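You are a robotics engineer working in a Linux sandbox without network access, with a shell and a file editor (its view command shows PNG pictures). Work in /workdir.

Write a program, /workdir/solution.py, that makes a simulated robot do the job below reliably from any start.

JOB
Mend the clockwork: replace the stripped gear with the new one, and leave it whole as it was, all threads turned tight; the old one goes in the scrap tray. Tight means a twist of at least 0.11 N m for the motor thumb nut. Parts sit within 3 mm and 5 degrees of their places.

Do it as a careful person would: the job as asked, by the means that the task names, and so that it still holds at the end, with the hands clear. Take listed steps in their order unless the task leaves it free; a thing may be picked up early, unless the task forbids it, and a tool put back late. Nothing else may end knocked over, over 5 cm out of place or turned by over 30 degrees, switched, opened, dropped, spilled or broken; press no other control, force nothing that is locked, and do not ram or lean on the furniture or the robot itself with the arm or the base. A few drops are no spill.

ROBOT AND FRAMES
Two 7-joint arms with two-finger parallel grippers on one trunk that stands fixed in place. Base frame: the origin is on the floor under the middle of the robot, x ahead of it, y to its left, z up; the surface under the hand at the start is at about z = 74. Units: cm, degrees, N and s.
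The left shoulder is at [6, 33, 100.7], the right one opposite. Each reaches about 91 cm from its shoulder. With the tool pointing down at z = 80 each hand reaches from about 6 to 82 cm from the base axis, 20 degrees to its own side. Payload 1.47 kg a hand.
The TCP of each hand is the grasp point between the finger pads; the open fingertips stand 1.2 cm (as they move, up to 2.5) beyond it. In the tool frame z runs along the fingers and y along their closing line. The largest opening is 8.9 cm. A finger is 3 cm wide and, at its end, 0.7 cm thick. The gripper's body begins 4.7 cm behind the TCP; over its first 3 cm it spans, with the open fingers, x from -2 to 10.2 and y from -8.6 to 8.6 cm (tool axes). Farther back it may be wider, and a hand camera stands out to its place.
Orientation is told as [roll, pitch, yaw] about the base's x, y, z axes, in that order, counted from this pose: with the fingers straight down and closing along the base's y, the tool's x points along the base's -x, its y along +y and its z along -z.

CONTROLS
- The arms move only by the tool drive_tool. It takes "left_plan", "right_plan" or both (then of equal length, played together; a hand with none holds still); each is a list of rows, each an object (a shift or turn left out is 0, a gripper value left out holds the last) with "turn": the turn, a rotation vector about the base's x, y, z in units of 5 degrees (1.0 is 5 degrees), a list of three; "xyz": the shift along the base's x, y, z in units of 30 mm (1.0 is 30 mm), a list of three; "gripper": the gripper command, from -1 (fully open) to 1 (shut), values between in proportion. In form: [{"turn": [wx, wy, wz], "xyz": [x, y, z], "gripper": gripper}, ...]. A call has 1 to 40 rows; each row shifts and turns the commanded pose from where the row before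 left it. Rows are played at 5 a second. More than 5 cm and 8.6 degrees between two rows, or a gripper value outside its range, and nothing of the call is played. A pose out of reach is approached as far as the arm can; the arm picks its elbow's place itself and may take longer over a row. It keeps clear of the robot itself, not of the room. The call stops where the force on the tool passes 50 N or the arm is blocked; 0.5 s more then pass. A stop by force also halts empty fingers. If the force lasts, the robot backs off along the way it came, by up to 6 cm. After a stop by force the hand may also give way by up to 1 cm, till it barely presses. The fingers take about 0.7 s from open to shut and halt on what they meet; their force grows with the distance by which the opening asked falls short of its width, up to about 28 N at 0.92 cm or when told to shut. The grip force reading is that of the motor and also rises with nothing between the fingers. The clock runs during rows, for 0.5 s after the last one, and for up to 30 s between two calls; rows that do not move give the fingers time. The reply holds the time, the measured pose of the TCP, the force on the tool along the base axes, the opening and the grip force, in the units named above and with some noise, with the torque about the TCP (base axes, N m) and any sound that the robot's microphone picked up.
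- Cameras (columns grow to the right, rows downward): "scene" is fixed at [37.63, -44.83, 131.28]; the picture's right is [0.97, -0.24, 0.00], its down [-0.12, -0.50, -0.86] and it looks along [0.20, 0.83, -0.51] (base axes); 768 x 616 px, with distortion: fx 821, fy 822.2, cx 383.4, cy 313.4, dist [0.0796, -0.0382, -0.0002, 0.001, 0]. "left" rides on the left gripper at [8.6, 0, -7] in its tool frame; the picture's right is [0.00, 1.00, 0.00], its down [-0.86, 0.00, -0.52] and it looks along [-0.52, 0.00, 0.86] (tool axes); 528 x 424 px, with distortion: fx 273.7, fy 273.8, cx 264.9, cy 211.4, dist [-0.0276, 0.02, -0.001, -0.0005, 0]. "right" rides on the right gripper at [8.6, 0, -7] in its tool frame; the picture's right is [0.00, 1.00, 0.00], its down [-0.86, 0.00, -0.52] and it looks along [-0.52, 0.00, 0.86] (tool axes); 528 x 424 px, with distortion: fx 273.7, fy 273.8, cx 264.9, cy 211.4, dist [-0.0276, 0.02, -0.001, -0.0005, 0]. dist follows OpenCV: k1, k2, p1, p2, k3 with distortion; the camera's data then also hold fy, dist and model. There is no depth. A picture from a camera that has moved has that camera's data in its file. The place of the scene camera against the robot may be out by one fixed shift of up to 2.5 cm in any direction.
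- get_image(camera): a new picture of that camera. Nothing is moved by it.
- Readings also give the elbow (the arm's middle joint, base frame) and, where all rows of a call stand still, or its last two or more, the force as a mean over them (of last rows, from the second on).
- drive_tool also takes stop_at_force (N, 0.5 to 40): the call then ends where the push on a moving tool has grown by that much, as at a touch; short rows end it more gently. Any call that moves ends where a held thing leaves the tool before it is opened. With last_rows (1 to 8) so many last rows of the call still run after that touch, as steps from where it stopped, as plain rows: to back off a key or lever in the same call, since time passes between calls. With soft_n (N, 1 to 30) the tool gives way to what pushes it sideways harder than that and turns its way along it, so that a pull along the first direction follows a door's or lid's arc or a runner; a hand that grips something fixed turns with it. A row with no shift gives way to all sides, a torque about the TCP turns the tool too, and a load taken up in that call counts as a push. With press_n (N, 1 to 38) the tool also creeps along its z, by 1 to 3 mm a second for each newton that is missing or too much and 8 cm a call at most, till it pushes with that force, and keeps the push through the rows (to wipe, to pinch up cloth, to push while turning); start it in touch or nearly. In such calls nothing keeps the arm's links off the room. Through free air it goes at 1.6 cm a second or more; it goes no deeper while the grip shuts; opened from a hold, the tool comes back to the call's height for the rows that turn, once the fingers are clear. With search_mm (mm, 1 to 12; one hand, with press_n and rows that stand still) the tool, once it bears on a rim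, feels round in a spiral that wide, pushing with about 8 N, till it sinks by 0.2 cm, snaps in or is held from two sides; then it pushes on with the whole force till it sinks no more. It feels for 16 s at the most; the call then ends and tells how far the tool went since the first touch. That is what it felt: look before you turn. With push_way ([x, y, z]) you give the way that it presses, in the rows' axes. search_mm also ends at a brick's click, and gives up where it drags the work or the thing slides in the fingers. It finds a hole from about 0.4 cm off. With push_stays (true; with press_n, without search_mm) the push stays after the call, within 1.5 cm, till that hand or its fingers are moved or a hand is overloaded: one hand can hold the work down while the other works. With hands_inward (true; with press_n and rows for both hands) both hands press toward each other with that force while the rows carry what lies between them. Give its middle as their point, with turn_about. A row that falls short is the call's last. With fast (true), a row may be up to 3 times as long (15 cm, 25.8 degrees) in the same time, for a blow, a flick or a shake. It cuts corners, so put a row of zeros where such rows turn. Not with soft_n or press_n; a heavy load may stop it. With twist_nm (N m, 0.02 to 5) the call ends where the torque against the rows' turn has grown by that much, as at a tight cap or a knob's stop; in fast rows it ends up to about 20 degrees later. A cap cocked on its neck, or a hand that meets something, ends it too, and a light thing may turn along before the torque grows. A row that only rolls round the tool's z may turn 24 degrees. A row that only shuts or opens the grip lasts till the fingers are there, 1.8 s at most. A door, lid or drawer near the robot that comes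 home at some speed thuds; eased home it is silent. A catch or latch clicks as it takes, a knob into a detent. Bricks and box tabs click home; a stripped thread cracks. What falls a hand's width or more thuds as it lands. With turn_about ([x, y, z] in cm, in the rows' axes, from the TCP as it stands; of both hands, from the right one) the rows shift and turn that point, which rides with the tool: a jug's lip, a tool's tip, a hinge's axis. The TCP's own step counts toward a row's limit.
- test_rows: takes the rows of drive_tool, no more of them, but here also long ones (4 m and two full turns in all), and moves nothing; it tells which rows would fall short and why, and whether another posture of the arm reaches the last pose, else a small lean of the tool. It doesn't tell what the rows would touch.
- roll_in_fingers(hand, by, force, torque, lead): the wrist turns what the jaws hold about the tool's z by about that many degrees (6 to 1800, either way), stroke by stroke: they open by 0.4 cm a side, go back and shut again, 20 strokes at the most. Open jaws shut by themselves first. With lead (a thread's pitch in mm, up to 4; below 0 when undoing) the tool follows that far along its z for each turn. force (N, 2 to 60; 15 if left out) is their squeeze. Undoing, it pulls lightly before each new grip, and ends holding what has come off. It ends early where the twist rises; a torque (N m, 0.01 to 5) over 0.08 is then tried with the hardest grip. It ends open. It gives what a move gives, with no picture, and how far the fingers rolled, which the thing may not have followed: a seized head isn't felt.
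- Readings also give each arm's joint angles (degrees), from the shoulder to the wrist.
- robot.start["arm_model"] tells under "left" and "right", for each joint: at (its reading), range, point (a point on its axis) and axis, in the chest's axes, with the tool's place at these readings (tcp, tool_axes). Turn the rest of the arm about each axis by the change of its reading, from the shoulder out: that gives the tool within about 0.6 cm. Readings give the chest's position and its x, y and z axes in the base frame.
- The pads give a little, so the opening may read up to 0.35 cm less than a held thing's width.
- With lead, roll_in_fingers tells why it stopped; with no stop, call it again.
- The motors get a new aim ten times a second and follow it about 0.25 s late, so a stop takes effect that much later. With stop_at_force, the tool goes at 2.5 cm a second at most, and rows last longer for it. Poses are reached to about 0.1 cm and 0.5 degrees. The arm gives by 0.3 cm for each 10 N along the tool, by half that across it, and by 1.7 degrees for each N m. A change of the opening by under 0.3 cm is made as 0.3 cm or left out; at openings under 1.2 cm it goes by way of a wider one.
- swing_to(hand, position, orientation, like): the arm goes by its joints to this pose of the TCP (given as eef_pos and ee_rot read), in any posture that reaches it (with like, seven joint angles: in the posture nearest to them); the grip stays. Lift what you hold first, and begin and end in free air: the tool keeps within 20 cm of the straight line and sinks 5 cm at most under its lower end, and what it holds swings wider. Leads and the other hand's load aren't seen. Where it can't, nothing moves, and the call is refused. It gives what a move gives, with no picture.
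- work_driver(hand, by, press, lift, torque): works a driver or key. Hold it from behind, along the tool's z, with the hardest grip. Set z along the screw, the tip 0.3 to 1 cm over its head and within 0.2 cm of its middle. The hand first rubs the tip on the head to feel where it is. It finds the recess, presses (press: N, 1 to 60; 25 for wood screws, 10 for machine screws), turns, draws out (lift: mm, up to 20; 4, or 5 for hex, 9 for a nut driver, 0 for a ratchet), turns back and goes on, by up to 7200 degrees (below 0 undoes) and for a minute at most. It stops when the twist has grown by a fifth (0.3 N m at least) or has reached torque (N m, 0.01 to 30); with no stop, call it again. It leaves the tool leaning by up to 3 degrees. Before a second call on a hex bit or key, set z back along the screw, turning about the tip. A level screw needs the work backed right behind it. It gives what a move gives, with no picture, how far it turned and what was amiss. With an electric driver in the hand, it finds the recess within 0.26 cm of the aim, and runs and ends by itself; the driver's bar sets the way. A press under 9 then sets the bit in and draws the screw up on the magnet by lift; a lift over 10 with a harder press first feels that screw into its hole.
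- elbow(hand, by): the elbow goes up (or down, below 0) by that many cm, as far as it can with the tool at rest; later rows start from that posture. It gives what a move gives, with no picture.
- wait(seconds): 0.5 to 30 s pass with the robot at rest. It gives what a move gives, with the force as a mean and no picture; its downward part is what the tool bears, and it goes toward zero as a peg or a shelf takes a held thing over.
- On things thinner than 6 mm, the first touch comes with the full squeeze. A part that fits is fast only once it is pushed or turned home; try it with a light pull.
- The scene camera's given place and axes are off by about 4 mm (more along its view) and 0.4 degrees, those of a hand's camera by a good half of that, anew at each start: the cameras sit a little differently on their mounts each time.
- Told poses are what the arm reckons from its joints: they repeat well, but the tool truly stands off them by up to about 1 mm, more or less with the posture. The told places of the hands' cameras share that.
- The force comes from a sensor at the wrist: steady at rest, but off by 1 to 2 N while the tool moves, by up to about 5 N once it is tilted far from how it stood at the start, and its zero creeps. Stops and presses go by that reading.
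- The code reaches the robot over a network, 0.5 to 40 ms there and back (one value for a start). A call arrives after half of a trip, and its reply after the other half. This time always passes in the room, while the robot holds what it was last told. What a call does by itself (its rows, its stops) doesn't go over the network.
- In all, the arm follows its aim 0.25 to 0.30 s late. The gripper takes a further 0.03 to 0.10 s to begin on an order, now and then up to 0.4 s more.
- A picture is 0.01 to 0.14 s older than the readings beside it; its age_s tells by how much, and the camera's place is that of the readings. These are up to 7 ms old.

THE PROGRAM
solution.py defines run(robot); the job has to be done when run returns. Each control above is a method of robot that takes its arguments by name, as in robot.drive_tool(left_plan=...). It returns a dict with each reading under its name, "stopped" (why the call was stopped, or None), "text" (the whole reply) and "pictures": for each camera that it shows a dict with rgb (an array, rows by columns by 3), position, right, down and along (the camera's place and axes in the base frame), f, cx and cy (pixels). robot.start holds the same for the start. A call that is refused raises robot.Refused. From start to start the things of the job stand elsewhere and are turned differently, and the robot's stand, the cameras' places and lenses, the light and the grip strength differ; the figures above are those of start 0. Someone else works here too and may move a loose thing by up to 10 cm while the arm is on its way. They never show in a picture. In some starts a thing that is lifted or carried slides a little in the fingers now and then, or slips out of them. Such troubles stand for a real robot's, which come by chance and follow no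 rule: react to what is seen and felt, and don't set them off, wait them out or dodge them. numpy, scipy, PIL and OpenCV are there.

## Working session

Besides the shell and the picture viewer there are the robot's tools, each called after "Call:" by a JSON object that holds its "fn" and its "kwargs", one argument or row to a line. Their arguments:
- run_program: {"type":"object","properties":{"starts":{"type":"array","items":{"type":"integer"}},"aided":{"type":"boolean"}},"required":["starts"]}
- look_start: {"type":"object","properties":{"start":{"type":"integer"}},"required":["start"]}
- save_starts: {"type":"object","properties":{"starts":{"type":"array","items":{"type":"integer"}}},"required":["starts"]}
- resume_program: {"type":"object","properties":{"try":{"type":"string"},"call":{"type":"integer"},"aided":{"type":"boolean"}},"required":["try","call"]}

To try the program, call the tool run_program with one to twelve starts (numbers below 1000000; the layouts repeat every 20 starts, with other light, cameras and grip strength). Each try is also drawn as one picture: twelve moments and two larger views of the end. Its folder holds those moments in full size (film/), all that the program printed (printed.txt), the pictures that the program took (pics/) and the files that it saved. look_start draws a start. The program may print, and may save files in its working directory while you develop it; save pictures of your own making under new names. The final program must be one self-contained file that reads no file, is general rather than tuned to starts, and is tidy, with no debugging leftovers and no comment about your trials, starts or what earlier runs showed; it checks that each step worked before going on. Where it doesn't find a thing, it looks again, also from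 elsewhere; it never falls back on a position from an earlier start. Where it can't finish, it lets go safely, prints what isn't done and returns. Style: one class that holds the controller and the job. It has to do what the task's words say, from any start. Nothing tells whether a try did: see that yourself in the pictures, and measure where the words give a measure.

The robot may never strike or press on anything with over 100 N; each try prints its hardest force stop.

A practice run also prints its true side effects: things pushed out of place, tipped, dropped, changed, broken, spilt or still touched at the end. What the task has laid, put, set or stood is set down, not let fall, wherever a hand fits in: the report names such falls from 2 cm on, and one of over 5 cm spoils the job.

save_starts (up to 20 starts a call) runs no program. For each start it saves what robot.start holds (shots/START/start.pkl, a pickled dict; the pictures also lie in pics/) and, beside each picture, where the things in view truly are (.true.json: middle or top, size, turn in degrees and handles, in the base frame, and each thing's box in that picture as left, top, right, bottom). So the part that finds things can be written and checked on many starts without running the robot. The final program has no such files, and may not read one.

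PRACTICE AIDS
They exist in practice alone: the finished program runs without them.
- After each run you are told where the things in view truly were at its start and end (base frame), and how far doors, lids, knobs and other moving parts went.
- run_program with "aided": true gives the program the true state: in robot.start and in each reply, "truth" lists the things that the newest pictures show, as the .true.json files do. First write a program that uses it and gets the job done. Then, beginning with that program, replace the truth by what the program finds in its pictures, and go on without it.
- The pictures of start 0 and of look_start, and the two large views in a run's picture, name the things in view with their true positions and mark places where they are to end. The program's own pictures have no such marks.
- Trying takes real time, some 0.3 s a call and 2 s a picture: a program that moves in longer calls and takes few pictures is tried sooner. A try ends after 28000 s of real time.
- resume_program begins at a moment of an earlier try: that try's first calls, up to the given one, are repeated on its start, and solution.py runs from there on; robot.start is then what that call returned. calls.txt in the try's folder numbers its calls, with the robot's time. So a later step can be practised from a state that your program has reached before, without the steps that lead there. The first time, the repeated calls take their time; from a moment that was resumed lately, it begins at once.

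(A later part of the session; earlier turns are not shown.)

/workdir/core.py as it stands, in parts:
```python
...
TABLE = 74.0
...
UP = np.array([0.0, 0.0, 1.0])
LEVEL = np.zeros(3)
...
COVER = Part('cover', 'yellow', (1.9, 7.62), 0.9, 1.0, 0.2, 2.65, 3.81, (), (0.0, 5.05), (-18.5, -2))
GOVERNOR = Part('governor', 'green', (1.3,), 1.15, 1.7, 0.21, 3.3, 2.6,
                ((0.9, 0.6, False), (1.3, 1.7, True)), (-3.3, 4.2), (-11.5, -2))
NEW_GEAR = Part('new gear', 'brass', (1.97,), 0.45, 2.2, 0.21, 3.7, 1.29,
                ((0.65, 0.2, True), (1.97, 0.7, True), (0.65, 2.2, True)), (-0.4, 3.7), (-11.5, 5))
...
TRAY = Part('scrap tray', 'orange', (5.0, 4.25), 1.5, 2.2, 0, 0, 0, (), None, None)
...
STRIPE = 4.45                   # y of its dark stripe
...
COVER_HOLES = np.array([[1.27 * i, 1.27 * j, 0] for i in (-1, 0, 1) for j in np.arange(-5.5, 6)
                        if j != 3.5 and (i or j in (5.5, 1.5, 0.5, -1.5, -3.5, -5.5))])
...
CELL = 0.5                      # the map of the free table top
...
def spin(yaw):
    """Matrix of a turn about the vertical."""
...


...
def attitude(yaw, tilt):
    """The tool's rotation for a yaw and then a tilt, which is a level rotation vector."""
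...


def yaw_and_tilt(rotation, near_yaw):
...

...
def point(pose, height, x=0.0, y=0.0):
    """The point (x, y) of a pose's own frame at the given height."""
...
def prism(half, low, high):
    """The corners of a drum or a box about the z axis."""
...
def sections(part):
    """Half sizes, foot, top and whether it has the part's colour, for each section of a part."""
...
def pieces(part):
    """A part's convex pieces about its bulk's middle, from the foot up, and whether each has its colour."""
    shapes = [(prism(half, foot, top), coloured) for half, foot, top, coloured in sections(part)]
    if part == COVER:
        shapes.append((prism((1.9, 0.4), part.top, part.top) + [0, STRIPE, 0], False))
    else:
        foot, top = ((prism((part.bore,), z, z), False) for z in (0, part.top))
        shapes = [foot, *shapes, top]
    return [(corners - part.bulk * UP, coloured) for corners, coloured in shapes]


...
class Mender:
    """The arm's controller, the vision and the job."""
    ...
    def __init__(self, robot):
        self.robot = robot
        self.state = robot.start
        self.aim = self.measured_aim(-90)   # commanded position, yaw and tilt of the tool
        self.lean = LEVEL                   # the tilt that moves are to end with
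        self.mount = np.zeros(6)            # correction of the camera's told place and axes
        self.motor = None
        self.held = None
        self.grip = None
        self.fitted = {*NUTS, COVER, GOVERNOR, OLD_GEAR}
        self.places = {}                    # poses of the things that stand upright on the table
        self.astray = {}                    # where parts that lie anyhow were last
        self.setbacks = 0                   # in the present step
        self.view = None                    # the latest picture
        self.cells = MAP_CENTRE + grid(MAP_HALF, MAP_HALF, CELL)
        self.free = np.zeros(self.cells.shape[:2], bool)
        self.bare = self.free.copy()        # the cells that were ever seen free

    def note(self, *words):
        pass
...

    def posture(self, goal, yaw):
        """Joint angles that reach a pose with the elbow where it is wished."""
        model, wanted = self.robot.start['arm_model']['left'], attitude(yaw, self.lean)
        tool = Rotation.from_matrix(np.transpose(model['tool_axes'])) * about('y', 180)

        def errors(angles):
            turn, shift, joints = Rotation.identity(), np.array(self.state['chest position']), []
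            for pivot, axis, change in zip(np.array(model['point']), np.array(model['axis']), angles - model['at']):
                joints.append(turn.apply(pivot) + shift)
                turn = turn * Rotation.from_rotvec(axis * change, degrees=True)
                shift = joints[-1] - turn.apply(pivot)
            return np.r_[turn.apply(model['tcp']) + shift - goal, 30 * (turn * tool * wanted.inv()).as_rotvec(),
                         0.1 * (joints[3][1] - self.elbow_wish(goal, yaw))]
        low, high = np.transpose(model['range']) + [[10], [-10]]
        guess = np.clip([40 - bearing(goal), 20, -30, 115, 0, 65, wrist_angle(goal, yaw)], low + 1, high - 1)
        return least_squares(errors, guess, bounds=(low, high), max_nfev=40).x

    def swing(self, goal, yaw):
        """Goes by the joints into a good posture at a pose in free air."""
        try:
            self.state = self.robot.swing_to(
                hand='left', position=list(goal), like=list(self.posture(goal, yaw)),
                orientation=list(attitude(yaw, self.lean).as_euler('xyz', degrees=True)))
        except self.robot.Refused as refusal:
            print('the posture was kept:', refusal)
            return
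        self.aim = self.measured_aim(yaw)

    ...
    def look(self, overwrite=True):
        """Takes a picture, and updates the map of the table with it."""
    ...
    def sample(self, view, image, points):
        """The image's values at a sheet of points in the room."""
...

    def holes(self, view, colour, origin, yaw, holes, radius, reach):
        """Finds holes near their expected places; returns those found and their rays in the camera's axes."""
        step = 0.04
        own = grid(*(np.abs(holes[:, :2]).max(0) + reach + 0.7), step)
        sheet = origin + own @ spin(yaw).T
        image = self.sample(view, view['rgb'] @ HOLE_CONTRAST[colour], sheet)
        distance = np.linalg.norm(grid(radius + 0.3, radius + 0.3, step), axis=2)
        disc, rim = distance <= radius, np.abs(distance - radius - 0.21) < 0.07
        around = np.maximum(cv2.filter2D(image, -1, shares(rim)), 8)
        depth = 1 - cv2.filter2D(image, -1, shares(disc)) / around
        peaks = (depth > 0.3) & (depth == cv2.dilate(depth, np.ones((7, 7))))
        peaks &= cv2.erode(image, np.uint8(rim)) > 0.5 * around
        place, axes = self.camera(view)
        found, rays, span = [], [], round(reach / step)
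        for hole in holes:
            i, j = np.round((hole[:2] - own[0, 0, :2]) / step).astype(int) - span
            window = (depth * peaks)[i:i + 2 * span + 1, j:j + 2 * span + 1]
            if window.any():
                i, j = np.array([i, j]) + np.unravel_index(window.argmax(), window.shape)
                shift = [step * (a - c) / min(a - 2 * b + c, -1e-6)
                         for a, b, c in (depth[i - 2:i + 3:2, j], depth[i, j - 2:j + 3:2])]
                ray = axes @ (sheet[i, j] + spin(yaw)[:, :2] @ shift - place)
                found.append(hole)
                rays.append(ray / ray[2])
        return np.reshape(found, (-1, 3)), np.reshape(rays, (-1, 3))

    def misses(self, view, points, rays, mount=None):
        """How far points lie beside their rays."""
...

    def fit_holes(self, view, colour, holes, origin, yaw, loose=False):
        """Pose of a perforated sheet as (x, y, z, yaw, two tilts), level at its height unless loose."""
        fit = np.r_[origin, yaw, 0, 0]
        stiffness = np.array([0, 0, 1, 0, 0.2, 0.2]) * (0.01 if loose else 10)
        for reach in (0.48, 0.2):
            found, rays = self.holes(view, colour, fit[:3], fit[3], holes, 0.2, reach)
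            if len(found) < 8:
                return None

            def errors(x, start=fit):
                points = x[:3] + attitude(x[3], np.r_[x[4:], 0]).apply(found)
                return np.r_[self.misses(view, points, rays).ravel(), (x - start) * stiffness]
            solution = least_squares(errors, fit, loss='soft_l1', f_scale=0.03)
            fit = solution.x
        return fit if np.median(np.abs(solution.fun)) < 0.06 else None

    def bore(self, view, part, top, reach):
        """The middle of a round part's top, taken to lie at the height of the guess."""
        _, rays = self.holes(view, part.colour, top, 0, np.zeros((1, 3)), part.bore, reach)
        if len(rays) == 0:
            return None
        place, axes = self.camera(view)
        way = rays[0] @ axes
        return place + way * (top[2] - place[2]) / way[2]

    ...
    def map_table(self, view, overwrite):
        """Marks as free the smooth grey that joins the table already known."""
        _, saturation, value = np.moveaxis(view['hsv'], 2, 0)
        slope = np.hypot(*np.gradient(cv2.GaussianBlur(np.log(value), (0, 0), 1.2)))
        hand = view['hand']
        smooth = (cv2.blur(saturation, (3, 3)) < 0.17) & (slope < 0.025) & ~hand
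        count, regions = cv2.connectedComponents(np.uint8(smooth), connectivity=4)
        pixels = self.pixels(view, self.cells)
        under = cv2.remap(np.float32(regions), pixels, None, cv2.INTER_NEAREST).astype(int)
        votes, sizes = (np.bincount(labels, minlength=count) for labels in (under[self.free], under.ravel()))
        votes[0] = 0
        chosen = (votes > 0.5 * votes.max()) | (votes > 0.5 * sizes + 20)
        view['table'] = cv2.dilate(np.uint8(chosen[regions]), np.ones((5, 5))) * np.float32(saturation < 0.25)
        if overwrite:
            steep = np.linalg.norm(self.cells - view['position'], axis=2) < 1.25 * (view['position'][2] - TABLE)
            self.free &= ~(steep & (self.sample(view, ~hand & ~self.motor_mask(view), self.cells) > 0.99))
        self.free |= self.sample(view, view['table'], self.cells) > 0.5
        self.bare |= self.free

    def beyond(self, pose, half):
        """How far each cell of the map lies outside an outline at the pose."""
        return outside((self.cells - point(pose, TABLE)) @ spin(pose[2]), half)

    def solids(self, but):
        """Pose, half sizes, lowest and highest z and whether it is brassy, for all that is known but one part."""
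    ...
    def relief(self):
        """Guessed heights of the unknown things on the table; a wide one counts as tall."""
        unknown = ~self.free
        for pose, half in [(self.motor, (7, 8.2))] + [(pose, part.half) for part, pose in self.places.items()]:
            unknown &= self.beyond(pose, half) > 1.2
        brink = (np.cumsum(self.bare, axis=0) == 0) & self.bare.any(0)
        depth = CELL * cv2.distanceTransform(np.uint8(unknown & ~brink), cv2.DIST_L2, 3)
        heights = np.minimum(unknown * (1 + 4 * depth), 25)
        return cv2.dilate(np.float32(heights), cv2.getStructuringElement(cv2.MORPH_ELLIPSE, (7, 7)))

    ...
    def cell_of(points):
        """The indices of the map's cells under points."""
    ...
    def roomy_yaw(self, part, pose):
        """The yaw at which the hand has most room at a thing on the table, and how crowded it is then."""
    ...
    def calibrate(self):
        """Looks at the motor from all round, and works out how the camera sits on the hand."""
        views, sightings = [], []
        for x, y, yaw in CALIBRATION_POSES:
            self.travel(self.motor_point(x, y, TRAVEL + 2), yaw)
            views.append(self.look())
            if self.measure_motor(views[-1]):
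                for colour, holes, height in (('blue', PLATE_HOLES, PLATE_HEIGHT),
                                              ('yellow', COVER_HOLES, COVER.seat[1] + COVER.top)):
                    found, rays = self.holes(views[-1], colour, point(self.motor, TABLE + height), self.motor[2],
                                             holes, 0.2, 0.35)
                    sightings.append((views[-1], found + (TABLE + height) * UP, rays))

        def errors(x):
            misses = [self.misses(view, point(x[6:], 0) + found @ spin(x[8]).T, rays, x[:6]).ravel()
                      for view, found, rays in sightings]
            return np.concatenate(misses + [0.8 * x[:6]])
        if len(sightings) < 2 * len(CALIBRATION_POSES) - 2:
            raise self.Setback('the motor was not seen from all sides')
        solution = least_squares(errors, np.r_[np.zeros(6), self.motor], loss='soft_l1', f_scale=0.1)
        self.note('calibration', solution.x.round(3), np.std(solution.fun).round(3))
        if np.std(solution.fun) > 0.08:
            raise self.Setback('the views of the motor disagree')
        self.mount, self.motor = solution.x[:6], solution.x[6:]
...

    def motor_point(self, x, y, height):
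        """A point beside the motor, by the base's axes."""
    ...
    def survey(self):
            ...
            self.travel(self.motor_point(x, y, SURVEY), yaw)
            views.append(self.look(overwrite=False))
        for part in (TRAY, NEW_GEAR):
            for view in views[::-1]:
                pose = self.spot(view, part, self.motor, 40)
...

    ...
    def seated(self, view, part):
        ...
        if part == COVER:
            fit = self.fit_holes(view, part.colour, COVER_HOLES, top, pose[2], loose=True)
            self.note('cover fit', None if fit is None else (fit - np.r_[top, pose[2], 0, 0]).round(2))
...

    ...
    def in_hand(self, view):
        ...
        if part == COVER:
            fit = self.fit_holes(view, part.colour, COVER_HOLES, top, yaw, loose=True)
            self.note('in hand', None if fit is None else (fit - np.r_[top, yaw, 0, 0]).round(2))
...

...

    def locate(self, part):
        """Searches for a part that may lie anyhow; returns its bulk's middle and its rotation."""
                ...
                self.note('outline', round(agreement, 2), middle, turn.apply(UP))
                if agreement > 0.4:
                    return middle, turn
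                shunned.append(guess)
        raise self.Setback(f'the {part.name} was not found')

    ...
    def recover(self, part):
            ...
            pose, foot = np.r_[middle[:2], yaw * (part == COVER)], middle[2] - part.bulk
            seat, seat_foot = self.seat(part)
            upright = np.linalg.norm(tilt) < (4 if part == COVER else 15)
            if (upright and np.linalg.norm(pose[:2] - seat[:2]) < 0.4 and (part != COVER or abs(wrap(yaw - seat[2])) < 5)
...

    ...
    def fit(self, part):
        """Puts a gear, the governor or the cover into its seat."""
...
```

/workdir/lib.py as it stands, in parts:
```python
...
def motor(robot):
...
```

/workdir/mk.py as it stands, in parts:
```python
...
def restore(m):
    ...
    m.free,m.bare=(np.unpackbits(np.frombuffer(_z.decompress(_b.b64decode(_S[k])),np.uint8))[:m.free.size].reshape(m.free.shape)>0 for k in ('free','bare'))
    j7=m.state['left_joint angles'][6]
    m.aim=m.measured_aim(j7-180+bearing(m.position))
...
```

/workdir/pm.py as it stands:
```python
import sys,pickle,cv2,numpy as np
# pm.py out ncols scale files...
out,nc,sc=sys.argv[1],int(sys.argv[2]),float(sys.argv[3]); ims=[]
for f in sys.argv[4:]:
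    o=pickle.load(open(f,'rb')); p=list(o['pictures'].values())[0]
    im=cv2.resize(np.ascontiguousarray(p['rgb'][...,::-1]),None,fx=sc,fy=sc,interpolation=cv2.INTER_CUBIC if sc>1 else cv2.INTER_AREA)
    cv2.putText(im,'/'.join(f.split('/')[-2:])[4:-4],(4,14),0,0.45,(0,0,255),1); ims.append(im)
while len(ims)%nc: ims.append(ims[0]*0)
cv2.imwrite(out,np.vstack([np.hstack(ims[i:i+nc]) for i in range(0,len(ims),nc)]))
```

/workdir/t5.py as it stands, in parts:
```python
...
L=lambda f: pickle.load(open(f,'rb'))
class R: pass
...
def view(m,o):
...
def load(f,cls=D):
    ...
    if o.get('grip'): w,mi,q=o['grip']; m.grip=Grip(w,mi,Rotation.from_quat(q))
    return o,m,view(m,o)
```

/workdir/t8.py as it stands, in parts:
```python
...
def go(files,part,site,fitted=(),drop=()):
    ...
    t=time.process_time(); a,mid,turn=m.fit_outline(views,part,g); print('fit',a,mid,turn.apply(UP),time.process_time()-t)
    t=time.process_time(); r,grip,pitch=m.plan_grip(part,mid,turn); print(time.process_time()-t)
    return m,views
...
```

```bash
cd /workdir && sed -n 1,62p runs/015_start28/log.txt | cut -c1-200
```

```text
#1 park_right_arm/MAIN/_run_code 1.9 [41.92, 40.14, 107.79] [0.0, 0.1, 0.0] F [-0.2, 0.0, -0.1] T 0.0 g 8.88 0.0 el 28 j7 163  
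#2 swing/find_motor/survey 4.1 [44.97, 17.96, 102.0] [0.0, 0.2, -90.3] F [-0.3, 0.0, 0.0] T 0.0 g 8.88 0.1 el 23 j7 93  
#3 move/find_motor/survey 5.1 [45.02, 18.06, 102.03] [0.0, 0.1, -89.7] F [0.3, 0.0, -0.2] T 0.0 g 8.88 0.0 el 23 j7 94  
#4 PIC 1 find_motor/survey/MAIN
   > motor 1.14 [64.6 11.6  0. ]
#5 move/travel/calibrate 8.3 [67.71, 16.6, 88.58] [-0.1, -0.2, -89.7] F [-0.1, 0.3, -0.1] T 0.01 g 8.88 0.0 el 36 j7 124  
#6 move/lift/tuck_elbow 10.0 [67.62, 16.62, 92.49] [-0.2, -0.2, -89.7] F [-0.2, 0.0, -0.2] T 0.0 g 8.88 0.1 el 36 j7 123  
#7 move/tuck_elbow/travel 11.8 [67.65, 16.56, 88.55] [-0.1, -0.2, -89.7] F [-0.2, -0.1, 0.2] T 0.0 g 8.88 0.1 el 36 j7 124  
#8 PIC 2 calibrate/survey/MAIN
#9 move/travel/calibrate 13.6 [61.14, 5.51, 88.46] [-0.1, -0.2, -89.7] F [-0.1, -0.1, -0.2] T 0.0 g 8.88 0.0 el 33 j7 137  
#10 move/lift/tuck_elbow 14.7 [61.2, 5.55, 92.53] [-0.1, -0.2, -89.7] F [-0.6, 0.0, 0.0] T 0.0 g 8.88 0.0 el 33 j7 135  
#11 swing/tuck_elbow/travel 17.1 [61.18, 5.55, 92.53] [0.2, 0.1, -90.0] F [-0.5, -0.5, 0.0] T 0.0 g 8.88 0.0 el 20 j7 107  
#12 move/tuck_elbow/travel 18.3 [61.14, 5.51, 88.48] [-0.1, -0.1, -90.0] F [-0.3, 0.0, 0.0] T 0.0 g 8.88 0.0 el 19 j7 106  
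#13 PIC 3 calibrate/survey/MAIN
#14 move/travel/calibrate 21.6 [63.16, 11.55, 88.51] [-0.2, -0.1, 179.8] F [0.0, -0.1, -0.6] T 0.01 g 8.88 0.0 el 24 j7 16  
#15 PIC 4 calibrate/survey/MAIN
#16 move/travel/calibrate 25.0 [68.1, 6.94, 88.45] [-0.2, -0.3, 89.9] F [0.1, 0.0, -0.1] T 0.0 g 8.88 0.0 el 24 j7 -66  
#17 PIC 5 calibrate/survey/MAIN
#18 move/travel/calibrate 26.9 [61.42, 17.88, 88.5] [-0.2, -0.2, 90.0] F [0.1, 0.0, -0.3] T 0.0 g 8.88 0.1 el 29 j7 -74  
#19 PIC 6 calibrate/survey/MAIN
   > calibration [ 0.021  0.029 -0.603  0.095  0.279 -0.218 65.297 11.736  0.142] 0.047
#20 move/travel/survey 29.1 [58.27, 28.71, 102.05] [-0.2, -0.2, 90.0] F [-0.4, 0.1, -0.1] T 0.01 g 8.88 0.0 el 32 j7 -85  
#21 PIC 7 survey/MAIN
#22 move/travel/survey 30.9 [58.32, 9.66, 102.05] [-0.2, -0.3, 90.0] F [-0.1, 0.0, 0.3] T 0.0 g 8.88 0.1 el 28 j7 -64  
#23 PIC 8 survey/MAIN
   > spot scrap tray 0.6 [ 51.9   27.14 -90.  ]
   > spot new gear 0.79 [61.9  32.94  0.  ]
#24 move/travel/approach 33.1 [65.33, 5.46, 86.51] [0.0, -0.1, 57.1] F [-0.3, 0.0, -0.1] T 0.01 g 3.08 0.0 el 25 j7 -94  
#25 PIC 9 approach/take_seated/unscrew
   > spot first thumb nut 0.93 [65.3   5.55  0.  ]
#26 move/grasp/take_seated 34.2 [65.28, 5.53, 85.17] [0.0, -0.1, 57.1] F [-0.4, -0.1, -0.3] T 0.01 g 3.08 0.1 el 25 j7 -94  
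#27 move/lower/grasp 37.0 [65.28, 5.5, 82.87] [0.0, -0.1, 57.1] F [-0.3, -0.1, -0.2] T 0.01 g 3.08 0.2 el 25 j7 -94  
#28 set_jaws/close_on/grasp 37.9 [65.28, 5.49, 82.88] [0.0, -0.1, 57.1] F [1.3, -1.0, -0.4] T -0.02 g 1.88 27.6 el 25 j7 -94  
#29 roll/unscrew/remove 40.3 [65.28, 5.5, 82.96] [-0.1, -0.2, -86.9] F [-0.8, 0.3, 2.2] T -0.01 g 1.88 28.1 el 17 j7 105  
#30 roll/regrip/unscrew 43.5 [65.33, 5.54, 82.91] [-0.2, -0.3, 57.0] F [-0.2, -0.2, 0.0] T 0.0 g 2.6 0.0 el 25 j7 -93  
#31 set_jaws/close_on/regrip 44.4 [65.31, 5.55, 82.92] [-0.1, -0.3, 57.0] F [-0.9, 0.3, 0.1] T -0.02 g 1.88 27.9 el 25 j7 -93  
#32 roll/unscrew/remove 46.8 [65.28, 5.42, 83.01] [-0.3, 0.0, -86.6] F [-1.3, -2.2, -0.1] T -0.02 g 1.88 28.0 el 17 j7 105  
#33 roll/regrip/unscrew 50.0 [65.31, 5.57, 83.0] [-0.4, -0.2, 57.1] F [-0.1, 0.2, -0.2] T 0.0 g 2.55 0.0 el 25 j7 -94  
#34 set_jaws/close_on/regrip 50.9 [65.31, 5.56, 83.0] [-0.4, -0.2, 57.1] F [-0.4, 0.1, 0.0] T -0.01 g 1.85 28.3 el 25 j7 -94  
#35 roll/unscrew/remove 53.3 [65.28, 5.44, 83.07] [-0.1, -0.2, -86.6] F [0.5, -2.4, 0.8] T -0.01 g 1.85 28.0 el 18 j7 106  
#36 roll/regrip/unscrew 56.4 [65.32, 5.52, 83.07] [-0.2, -0.1, 57.1] F [-0.4, 0.1, -0.2] T 0.01 g 2.55 0.1 el 25 j7 -93  
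#37 set_jaws/close_on/regrip 57.4 [65.31, 5.51, 83.06] [-0.2, -0.1, 57.1] F [-0.8, 0.0, -0.3] T 0.01 g 1.88 27.6 el 25 j7 -93  
#38 roll/unscrew/remove 59.8 [65.31, 5.47, 83.17] [-0.3, -0.3, -86.7] F [-0.6, -0.2, 1.5] T 0.02 g 1.88 27.6 el 18 j7 106  
#39 roll/regrip/unscrew 62.9 [65.29, 5.5, 83.12] [-0.3, 0.0, 57.0] F [-0.4, -0.2, -0.1] T 0.0 g 2.55 0.0 el 24 j7 -94  
#40 set_jaws/close_on/regrip 63.9 [65.29, 5.49, 83.12] [-0.3, 0.0, 57.0] F [-0.3, 0.0, -0.1] T 0.0 g 1.88 28.1 el 25 j7 -94  
#41 roll/unscrew/remove 66.2 [65.29, 5.51, 83.21] [-0.1, -0.3, -86.6] F [-1.0, 0.4, 2.2] T 0.0 g 1.88 28.5 el 17 j7 105  
#42 roll/regrip/unscrew 69.4 [65.33, 5.51, 83.22] [-0.4, 0.1, 57.3] F [-0.1, 0.0, -0.1] T 0.0 g 2.6 0.1 el 25 j7 -94  
#43 set_jaws/close_on/regrip 70.4 [65.31, 5.52, 83.22] [-0.3, 0.1, 57.3] F [-0.7, 0.2, 0.1] T 0.0 g 1.88 27.6 el 25 j7 -94  
#44 roll/unscrew/remove 72.7 [65.3, 5.48, 83.27] [0.0, -0.4, -86.9] F [1.9, -1.4, 1.2] T -0.01 g 1.88 27.9 el 18 j7 106  
#45 roll/regrip/unscrew 75.9 [65.28, 5.51, 83.25] [-0.2, -0.1, 57.1] F [-0.4, -0.4, -0.1] T 0.0 g 2.6 0.0 el 25 j7 -94  
#46 set_jaws/close_on/regrip 76.8 [65.28, 5.51, 83.24] [-0.2, -0.1, 57.1] F [0.1, -0.4, 0.1] T -0.01 g 1.88 27.8 el 25 j7 -94  
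#47 roll/unscrew/remove 79.2 [65.29, 5.48, 83.34] [-0.1, -0.2, -86.6] F [-1.1, 0.2, 2.0] T 0.0 g 1.88 27.9 el 17 j7 105  
#48 roll/regrip/unscrew 82.4 [65.3, 5.55, 83.25] [-0.3, -0.2, 57.1] F [-0.3, -0.1, -0.3] T 0.0 g 2.55 0.1 el 25 j7 -94  
#49 set_jaws/close_on/regrip 83.3 [65.31, 5.55, 83.25] [-0.3, -0.2, 57.1] F [0.1, -0.2, -0.6] T -0.01 g 1.85 27.6 el 25 j7 -94  
#50 roll/unscrew/remove 85.7 [65.29, 5.45, 83.33] [-0.1, -0.1, -87.0] F [-2.2, -1.3, 2.0] T 0.01 g 1.85 27.9 el 17 j7 105  
#51 roll/regrip/unscrew 88.9 [65.3, 5.53, 83.31] [-0.2, -0.3, 57.2] F [0.2, -0.2, 0.2] T 0.0 g 2.55 0.0 el 25 j7 -93  
#52 set_jaws/close_on/regrip 89.8 [65.29, 5.54, 83.31] [-0.1, -0.3, 57.2] F [-0.2, 0.0, 0.5] T 0.0 g 1.88 27.7 el 25 j7 -93  
#53 roll/unscrew/remove 92.3 [65.29, 5.44, 83.38] [-0.2, -0.1, -86.7] F [-1.8, -1.9, 1.6] T -0.02 g 1.88 28.4 el 18 j7 106  
#54 roll/regrip/unscrew 95.5 [65.29, 5.55, 83.3] [-0.3, -0.2, 57.2] F [-0.1, 0.2, -0.3] T 0.0 g 2.55 0.0 el 25 j7 -93  
#55 set_jaws/close_on/regrip 96.4 [65.3, 5.54, 83.3] [-0.3, -0.2, 57.3] F [0.0, 0.0, -0.3] T 0.0 g 1.88 28.1 el 25 j7 -93  
#56 roll/unscrew/remove 98.9 [65.28, 5.45, 83.38] [-0.1, -0.1, -86.9] F [-1.1, -1.9, 0.0] T 0.0 g 1.88 28.2 el 18 j7 106  
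#57 roll/regrip/unscrew 102.0 [65.27, 5.55, 83.39] [-0.4, -0.2, 57.0] F [-0.3, 0.4, 0.2] T 0.0 g 2.6 0.1 el 25 j7 -94  
```

```bash
cd /workdir && cat > rel.py <<'E'
from t5 import *
def relimg(m,sc=5):
    r=m.relief(); im=np.zeros(r.shape+(3,),np.uint8); im[m.free]=(200,200,200)
    im[...,2]=np.where(r>0,np.clip(80+r*12,0,255),im[...,2]); im[r>0,:2]//=2
    for pose,half,lo,hi,b in m.solids(None): im[np.abs(m.beyond(pose,half))<0.3]=(0,255,0)
    im=im[40:160,30:170][::-1,::-1]
    return cv2.resize(im,None,fx=sc,fy=sc,interpolation=cv2.INTER_NEAREST)
if __name__=='__main__':
    ims=[]
    for f in sys.argv[1:]:
        o,m,v=load(f); m.map_table(v,not m.held); ims.append(relimg(m,4))
    cv2.imwrite('v/rel.png',np.hstack(ims))
E
python3 rel.py runs/015_start24/022* runs/015_start24/023* && python3 pm.py v/a.png 3 0.8 runs/015_start24/02[3-7]*.pkl
```

```text
(no output)
```

View /workdir/v/rel.png

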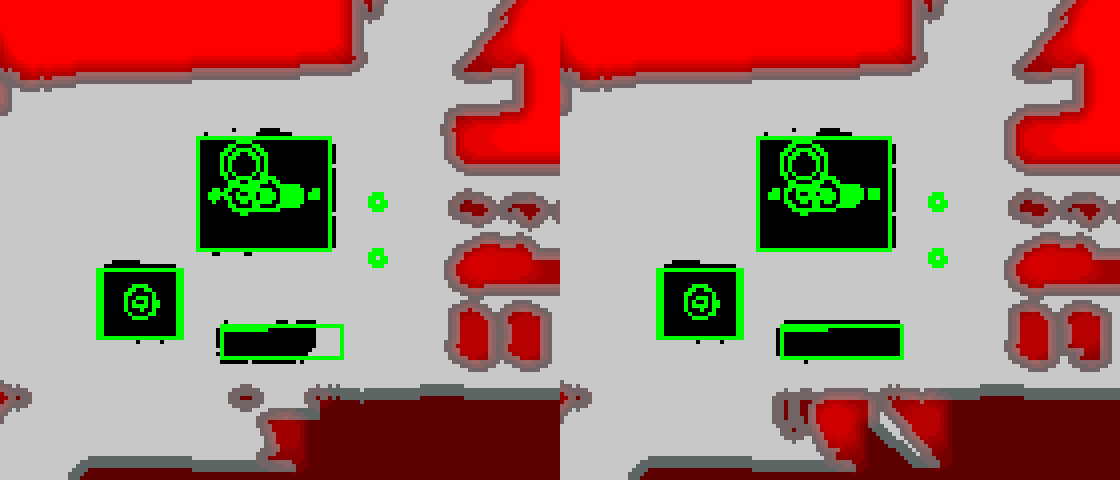

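View /workdir/v/a.png

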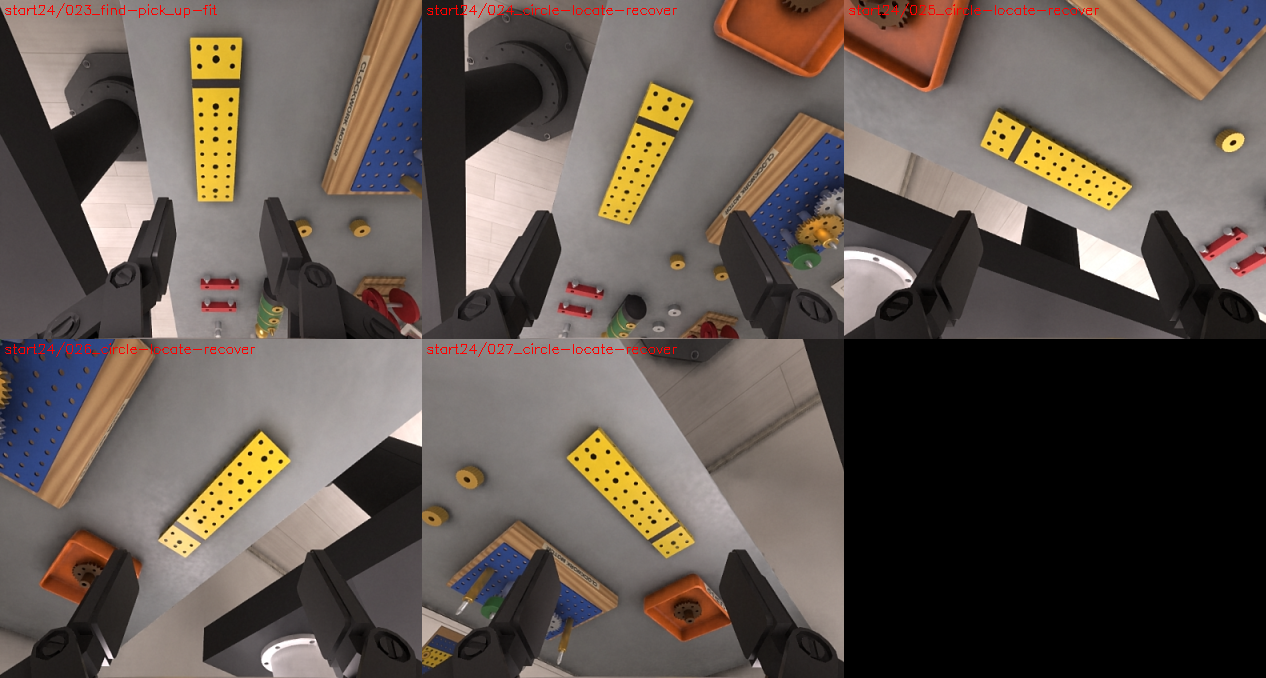

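```bash
cd /workdir && grep -h "set down" runs/015*/log.txt | awk '{printf "%s ", $4}'; echo; cat > t10.py <<'E'
from t5 import *
for d in sorted(glob.glob('runs/01[25]_*')+glob.glob('runs/011_*')+glob.glob('runs/008_*')):
    fs=sorted(glob.glob(d+'/009*.pkl'))
    if not fs: continue
    o=L(fs[0])
    if 'free' not in o: continue
    r=R(); r.start=o['state']; m=Mender(r); m.motor=o['motor']; bare=np.unpackbits(o['free'])[:m.free.size].reshape(m.free.shape)>0
    i,j=m.cell_of(m.motor_point(-10,0,0))
    runs=np.cumprod(bare[i::-1,j-30:j+16],axis=0).sum(0)
    print(d,m.motor,[m.cells[i-int(np.percentile(runs,p)),j,0]-m.motor[0].round(1) for p in (0,10,30,50,90)])
E
python3 t10.py | sed 's/np.float64//g' | cut -c1-150; python3 crop.py v/a.png 2 3 140 100 400 280 runs/015_start24/025*.pkl runs/015_start24/027*.pkl
```

```text
0.04 -0.01 -0.01 -0.02 0.03 0.05 -0.01 -0.02 0.05 0.02 0.01 -0.02 0.03 0.05 0.04 0.58 0.09 0.04 -0.04 0.01 0.0 
runs/011_start10 [65.22 11.61 -0.04] [(-34.7), (-34.7), (-36.2), (-42.2), (-44.7)]
runs/011_start18 [55.22 11.6  -0.11] [(-25.700000000000003), (-25.700000000000003), (-25.700000000000003), (-25.700000000000003), (-29.700000000000003
runs/011_start3 [45.27 11.57 -0.07] [(-15.299999999999997), (-25.299999999999997), (-25.799999999999997), (-25.799999999999997), (-25.799999999999997)
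runs/011_start9 [45.2  11.61  0.07] [(-14.700000000000003), (-25.700000000000003), (-25.700000000000003), (-25.700000000000003), (-25.700000000000003)
runs/012_start20 [65.3  11.63  0.12] [(-34.8), (-35.3), (-36.3), (-41.8), (-44.8)]
runs/012_start21 [55.33 11.65  0.03] [(-25.299999999999997), (-25.299999999999997), (-25.299999999999997), (-25.799999999999997), (-34.3)]
runs/012_start22 [45.3  16.64  0.1 ] [(-14.799999999999997), (-25.299999999999997), (-25.799999999999997), (-25.799999999999997), (-25.799999999999997
runs/012_start24 [55.34 21.65 -0.05] [(-25.299999999999997), (-25.299999999999997), (-25.799999999999997), (-28.299999999999997), (-34.8)]
runs/012_start25 [55.34 11.62  0.01] [(-25.299999999999997), (-25.299999999999997), (-25.799999999999997), (-25.799999999999997), (-34.3)]
runs/012_start26 [55.24 11.63 -0.09] [(-25.700000000000003), (-25.700000000000003), (-28.700000000000003), (-29.200000000000003), (-34.7)]
runs/012_start27 [55.22 11.62 -0.02] [(-25.700000000000003), (-25.700000000000003), (-28.700000000000003), (-34.2), (-34.7)]
runs/012_start28 [65.3  11.75  0.12] [(-26.799999999999997), (-34.8), (-37.3), (-42.8), (-44.8)]
runs/012_start29 [45.34 11.57  0.  ] [(-14.799999999999997), (-25.299999999999997), (-25.299999999999997), (-25.299999999999997), (-25.799999999999997
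runs/012_start31 [55.28 16.6  -0.14] [(-25.799999999999997), (-25.799999999999997), (-28.299999999999997), (-28.299999999999997), (-34.8)]
runs/012_start32 [45.37 11.67  0.29] [(-14.899999999999999), (-25.4), (-25.9), (-25.9), (-25.9)]
runs/012_start33 [45.31 16.62  0.03] [(-14.299999999999997), (-25.799999999999997), (-25.799999999999997), (-25.799999999999997), (-25.799999999999997
runs/015_start22 [45.32 16.64  0.09] [(-14.299999999999997), (-25.299999999999997), (-25.799999999999997), (-25.799999999999997), (-25.799999999999997
runs/015_start24 [55.33 21.65 -0.13] [(-25.299999999999997), (-25.299999999999997), (-25.799999999999997), (-28.299999999999997), (-34.8)]
runs/015_start27 [55.22 11.6  -0.09] [(-25.700000000000003), (-25.700000000000003), (-28.700000000000003), (-34.2), (-34.7)]
runs/015_start28 [65.3  11.74  0.14] [(-26.799999999999997), (-34.3), (-36.3), (-42.3), (-44.8)]
```

View /workdir/v/a.png

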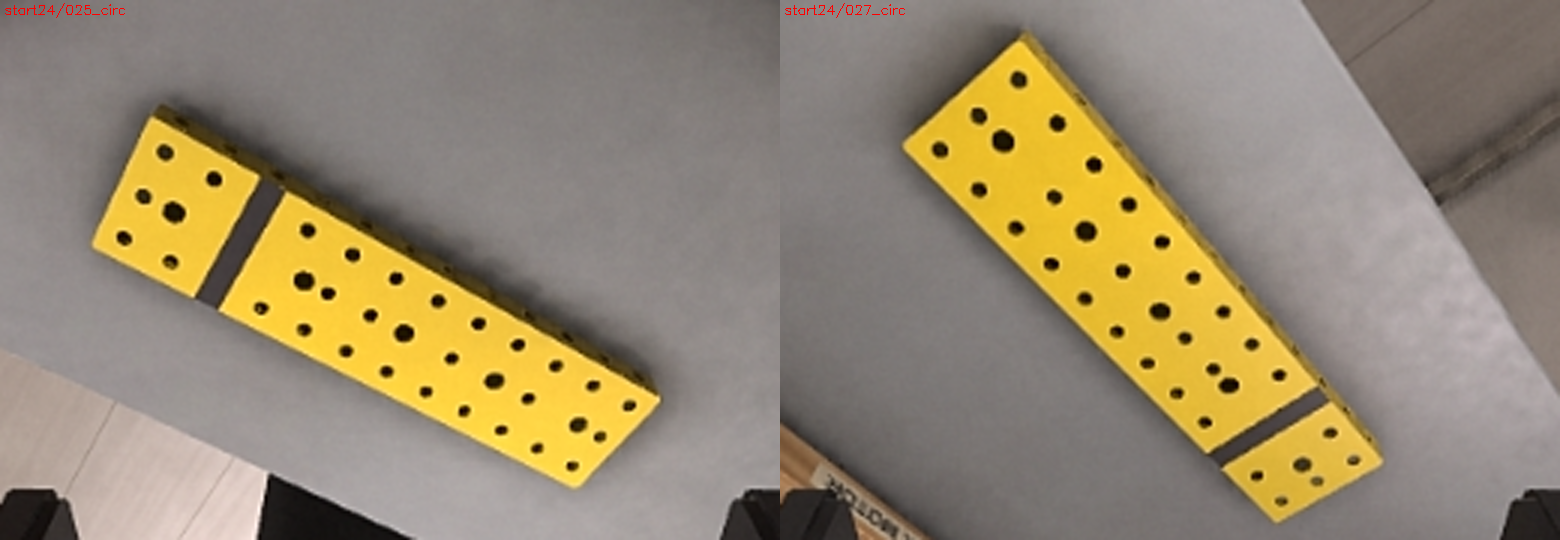

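```bash
cd /workdir && python3 - <<'E'
s=open('core.py').read()
def rep(a,b,n=1):
    global s
    assert s.count(a)==n,(a,s.count(a))
    s=s.replace(a,b)
rep('''    shapes = [(prism(half, foot, top), coloured) for half, foot, top, coloured in sections(part)]
    if part == COVER:
        shapes.append((prism((1.9, 0.4), part.top, part.top) + [0, STRIPE, 0], False))
    else:
        foot, top = ((prism((part.bore,), z, z), False) for z in (0, part.top))
        shapes = [foot, *shapes, top]
''','''    if part == COVER:
        plate, stripe = (prism(half, part.top, part.top) for half in (part.half, (1.9, 0.4)))
        shapes = [(plate, True), (stripe + [0, STRIPE, 0], False)]
    else:
        foot, top = ((prism((part.bore,), z, z), False) for z in (0, part.top))
        shapes = [foot, *[(prism(*size), coloured) for *size, coloured in sections(part)], top]
''')
rep('''        brink = (np.cumsum(self.bare, axis=0) == 0) & self.bare.any(0)
        depth = CELL * cv2.distanceTransform(np.uint8(unknown & ~brink), cv2.DIST_L2, 3)
''','''        depth = CELL * cv2.distanceTransform(np.uint8(unknown & self.on_table), cv2.DIST_L2, 3)
''')
rep('''        self.free |= self.sample(view, view['table'], self.cells) > 0.5
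''','''        self.free |= self.on_table & (self.sample(view, view['table'], self.cells) > 0.5)
''')
rep('''        self.bare = self.free.copy()        # the cells that were ever seen free
''','''        self.bare = self.free.copy()        # the cells that were ever seen free
        self.on_table = ~self.free
''')
rep('''    def beyond(self, pose, half):''','''    def find_front_edge(self):
        """Cuts the map off where the free table top ends between the motor and the robot."""
        i, j = self.cell_of(self.motor_point(-10, 0, TABLE))
        runs = np.cumprod(self.bare[i::-1, max(j - 30, 0):j + 16], axis=0).sum(0)
        self.on_table[:i + 1 - int(max(np.percentile(runs, 15), 12 / CELL))] = False
        self.free &= self.on_table
        self.bare &= self.on_table

    def beyond(self, pose, half):''')
rep('''            views.append(self.look(overwrite=False))
        for part in (TRAY, NEW_GEAR):''','''            views.append(self.look(overwrite=False))
        self.find_front_edge()
        for part in (TRAY, NEW_GEAR):''')
rep('''    def posture(self, goal, yaw):
        """Joint angles that reach a pose with the elbow where it is wished."""
        model, wanted = self.robot.start['arm_model']['left'], attitude(yaw, self.lean)''','''    def posture(self, goal, yaw, tilt):
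        """Joint angles that reach a pose with the elbow where it is wished."""
        model, wanted = self.robot.start['arm_model']['left'], attitude(yaw, tilt)''')
rep("like=list(self.posture(goal, yaw)),","like=list(self.posture(goal, yaw, self.lean)),")
open('core.py','w').write(s)
s=open('mk.py').read()
s=s.replace("    j7=m.state","    m.find_front_edge()\n    j7=m.state")
open('mk.py','w').write(s)
s=open('t5.py').read()
s=s.replace("    return o,m,view(m,o)","    if m.mount.any() and m.bare.sum()>3000: m.find_front_edge()\n    return o,m,view(m,o)")
open('t5.py','w').write(s)
E
cat > t11.py <<'E'
from t8 import *
fs=sorted(glob.glob('runs/015_start24/*circle*.pkl'))
for k in (0,8,12,16):
    m,views=go(fs[k:k+4],COVER,L(fs[k])['astray']['cover'],[NEW_GEAR,GOVERNOR])
o,m,v=load('runs/015_start24/023_find-pick_up-fit.pkl'); m.map_table(v,True); print(m.roomy_yaw(COVER,m.places[COVER]))
E
python3 t11.py
```

```text
scan 0.6784867907524109 [36.9  13.82 74.7 ] 0.18850698700000001
   > fits [(2911, 1), (2902, 1), (2892, 1), (2882, 3), (2867, 1), (2813, 178), (2625, 1), (2609, 1), (2605, 2)]
fit 0.8228154 [36.97 19.6  74.61] [-0.02 -0.01  1.  ] 0.590316083
   > plan 172.54 (np.float64(-270.33708645645333), array([-44.46,  -1.16,  -0.  ])) [1.1  0.   0.35] 45 [-0.  0.  1.]
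0.517299231
scan 0.6830374392132242 [41.22 10.12 74.7 ] 0.17116142399999967
   > fits [(2035, 2), (2024, 2), (1971, 10), (1951, 7), (1763, 1), (1738, 3), (1715, 19), (1670, 9), (1628, 15)]
fit 0.6512755 [41.59 16.14 74.61] [0.04 0.01 1.  ] 0.5095484539999999
   > plan 17.58 (np.float64(-93.55974863828249), array([49.16, -0.69, -0.  ])) [1.1  0.   0.35] 50 [ 0. -0.  1.]
0.504525766
scan 0.6623579330444336 [41.34 10.23 74.7 ] 0.16745686599999976
   > fits [(2895, 0), (2882, 2), (2879, 1), (2876, 1), (2843, 3), (2774, 175), (2754, 177), (2602, 2), (2592, 2)]
fit 0.80609065 [41.55 16.1  74.63] [-0.01  0.    1.  ] 0.5303045960000001
   > plan 0.24 (np.float64(-272.6737672001119), array([-0.03, -0.47, -0.  ])) [-0.7   0.    0.45] 0 [-0. -0.  1.]
0.4631764509999998
scan 0.6168706271380754 [41.98 10.32 74.7 ] 0.17336133300000078
   > fits [(2912, 2), (2890, 1), (2879, 4), (2875, 4), (2847, 5), (2831, 178), (2810, 179), (2626, 3), (2616, 2)]
fit 0.820645 [42.23 15.99 74.48] [-0.03  0.    1.  ] 0.5968831800000007
   > plan 1.81 (np.float64(-271.78827212270716), array([-0.15, -2.01, -0.  ])) [0.1  0.   0.35] 0 [-0.  0.  1.]
0.48659939299999966
(np.float64(-89.60000000000002), np.float64(0.0))
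```

```bash
cd /workdir && cat > ed.py <<'E'
class Ed:
    def __init__(s,f='core.py'): s.f=f; s.s=open(f).read()
    def __call__(s,a,b,n=1):
        assert s.s.count(a)==n,(a,s.s.count(a))
        s.s=s.s.replace(a,b)
    def save(s): open(s.f,'w').write(s.s)
E
python3 - <<'E'
from ed import Ed
rep=Ed()
rep("def holes(self, view, colour, origin, yaw, holes, radius, reach):","def holes(self, view, colour, origin, turn, holes, radius, reach):")
rep("        sheet = origin + own @ spin(yaw).T\n","        sheet = origin + own @ turn.T\n")
rep("sheet[i, j] + spin(yaw)[:, :2] @ shift - place","sheet[i, j] + turn[:, :2] @ shift - place")
rep('''    def fit_holes(self, view, colour, holes, origin, yaw, loose=False):
        """Pose of a perforated sheet as (x, y, z, yaw, two tilts), level at its height unless loose."""
        fit = np.r_[origin, yaw, 0, 0]
        stiffness = np.array([0, 0, 1, 0, 0.2, 0.2]) * (0.01 if loose else 10)
        for reach in (0.48, 0.2):
            found, rays = self.holes(view, colour, fit[:3], fit[3], holes, 0.2, reach)
            if len(found) < 8:
                return None

            def errors(x, start=fit):
                points = x[:3] + attitude(x[3], np.r_[x[4:], 0]).apply(found)
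                return np.r_[self.misses(view, points, rays).ravel(), (x - start) * stiffness]
''','''    def fit_holes(self, view, colour, holes, origin, yaw, tilt=None):
        """Pose of a perforated sheet as (x, y, z, yaw, two tilts); without a tilt it is held level at its height."""
        def turn(x):
            return attitude(x[3], np.r_[x[4:], 0]).as_matrix()

        def errors(x):
            return np.r_[self.misses(view, x[:3] + found @ turn(x).T, rays).ravel(), (x - fit) * stiffness]
        fit = np.r_[origin, yaw, (LEVEL if tilt is None else tilt)[:2]]
        stiffness = np.array([0, 0, 1, 0, 0.2, 0.2]) * (10 if tilt is None else 0.01)
        for reach in (0.48, 0.2):
            found, rays = self.holes(view, colour, fit[:3], turn(fit), holes, 0.2, reach)
            if len(found) < 8:
                return None
''')
rep("self.holes(view, part.colour, top, 0, np.zeros((1, 3)), part.bore, reach)","self.holes(view, part.colour, top, np.eye(3), np.zeros((1, 3)), part.bore, reach)")
rep('''                    found, rays = self.holes(views[-1], colour, point(self.motor, TABLE + height), self.motor[2],
                                             holes, 0.2, 0.35)''','''                    found, rays = self.holes(views[-1], colour, point(self.motor, TABLE + height), spin(self.motor[2]),
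                                             holes, 0.2, 0.35)''')
rep("top, pose[2], loose=True)","top, pose[2], LEVEL)")
rep("top, yaw, loose=True)","top, yaw, LEVEL)")
rep('''    def locate(self, part):''','''    def refine_cover(self, views, middle, turn):
        """Makes the cover's pose exact by its holes, where they can be seen."""
        rise = (COVER.top - COVER.bulk) * UP
        fits = [self.fit_holes(view, COVER.colour, COVER_HOLES, middle + turn.apply(rise), *yaw_and_tilt(turn, 0))
                for view in views]
        fits = [fit for fit in fits if fit is not None]
        self.note('cover fits', np.array(fits))
        if fits:
            fit = np.median(fits, axis=0)
            turn = attitude(fit[3], np.r_[fit[4:], 0])
            middle = fit[:3] - turn.apply(rise)
        return middle, turn

    def locate(self, part):''')
rep('''                if agreement > 0.4:
                    return middle, turn
''','''                if agreement > 0.4:
                    return self.refine_cover(views, middle, turn) if part == COVER else (middle, turn)
''')
rep('''            seat, seat_foot = self.seat(part)
            upright =''','''            self.free |= self.on_table & (self.beyond(pose, part.half) < 2)
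            seat, seat_foot = self.seat(part)
            upright =''')
rep.save()
s=open('t8.py').read()
s=s.replace("    t=time.process_time(); r,grip","    if part==COVER: mid,turn=m.refine_cover(views,mid,turn)\n    m.free|=m.beyond(np.r_[mid[:2],yaw_and_tilt(turn,0)[0]],part.half)<2\n    t=time.process_time(); r,grip")
open('t8.py','w').write(s)
E
python3 t11.py
```

```text
scan 0.6784867907524109 [36.9  13.82 74.7 ] 0.18482599899999996
   > fits [(2911, 1), (2902, 1), (2892, 1), (2882, 3), (2867, 1), (2813, 178), (2625, 1), (2609, 1), (2605, 2)]
fit 0.8228154 [36.97 19.6  74.61] [-0.02 -0.01  1.  ] 0.567417911
   > cover fits [[36.91 19.58 74.95  0.29  0.14  0.16]
 [36.93 19.59 74.97  0.33  0.11 -0.4 ]
 [36.95 19.61 74.99  0.35 -0.   -0.03]
 [36.95 19.59 75.    0.39  0.01 -0.11]]
   > plan 0.0 (np.float64(-269.6591868666401), array([ 0.06, -0.07,  0.  ])) [-0.1   0.    0.75] 0 [-0.  0.  1.]
0.4994660580000001
scan 0.6830374392132242 [41.22 10.12 74.7 ] 0.16128434800000013
   > fits [(2035, 2), (2024, 2), (1971, 10), (1951, 7), (1763, 1), (1738, 3), (1715, 19), (1670, 9), (1628, 15)]
fit 0.6512755 [41.59 16.14 74.61] [0.04 0.01 1.  ] 0.49500430900000003
   > cover fits [[41.54 16.08 74.97 -2.41  0.13 -0.19]
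 [41.52 16.13 74.95 -2.32 -0.01 -0.43]
 [41.52 16.13 74.91 -2.55  0.44  0.01]
 [41.58 16.14 74.96 -2.23  0.41 -0.12]]
   > plan 0.1 (np.float64(-92.37094272139939), array([-4.73,  0.05, -0.  ])) [-0.1   0.    0.55] -5 [-0.  0.  1.]
0.43377773300000033
scan 0.6623579330444336 [41.34 10.23 74.7 ] 0.15865652899999994
   > fits [(2895, 0), (2882, 2), (2879, 1), (2876, 1), (2843, 3), (2774, 175), (2754, 177), (2602, 2), (2592, 2)]
fit 0.80609065 [41.55 16.1  74.63] [-0.01  0.    1.  ] 0.5028706770000002
   > cover fits [[41.52 16.11 74.96 -2.48  0.07  0.05]
 [41.53 16.1  74.94 -2.38  0.05 -0.27]
 [41.52 16.12 74.94 -2.48 -0.1  -0.33]
 [41.55 16.11 74.99 -2.36  0.09 -0.07]]
   > plan 0.05 (np.float64(-272.4328077752143), array([ 0.06, -0.17, -0.  ])) [-0.1   0.    0.65] 0 [ 0. -0.  1.]
0.41196635100000023
scan 0.6168706271380754 [41.98 10.32 74.7 ] 0.1589480390000002
   > fits [(2912, 2), (2890, 1), (2879, 4), (2875, 4), (2847, 5), (2831, 178), (2810, 179), (2626, 3), (2616, 2)]
fit 0.820645 [42.23 15.99 74.48] [-0.03  0.    1.  ] 0.583670455
   > cover fits [[42.18 16.02 74.97 -2.24 -0.03 -0.3 ]
 [42.19 16.05 74.93 -2.15  0.05 -0.32]
 [42.24 16.08 74.96 -2.14 -0.   -0.1 ]
 [42.21 16.06 74.98 -2.13  0.18 -0.17]]
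   > plan 0.29 (np.float64(-272.16434398184845), array([-9.97,  0.14, -0.  ])) [0.5  0.   0.55] 10 [-0.  0.  1.]
0.47090554900000026
(np.float64(-89.60000000000002), np.float64(0.0))
```

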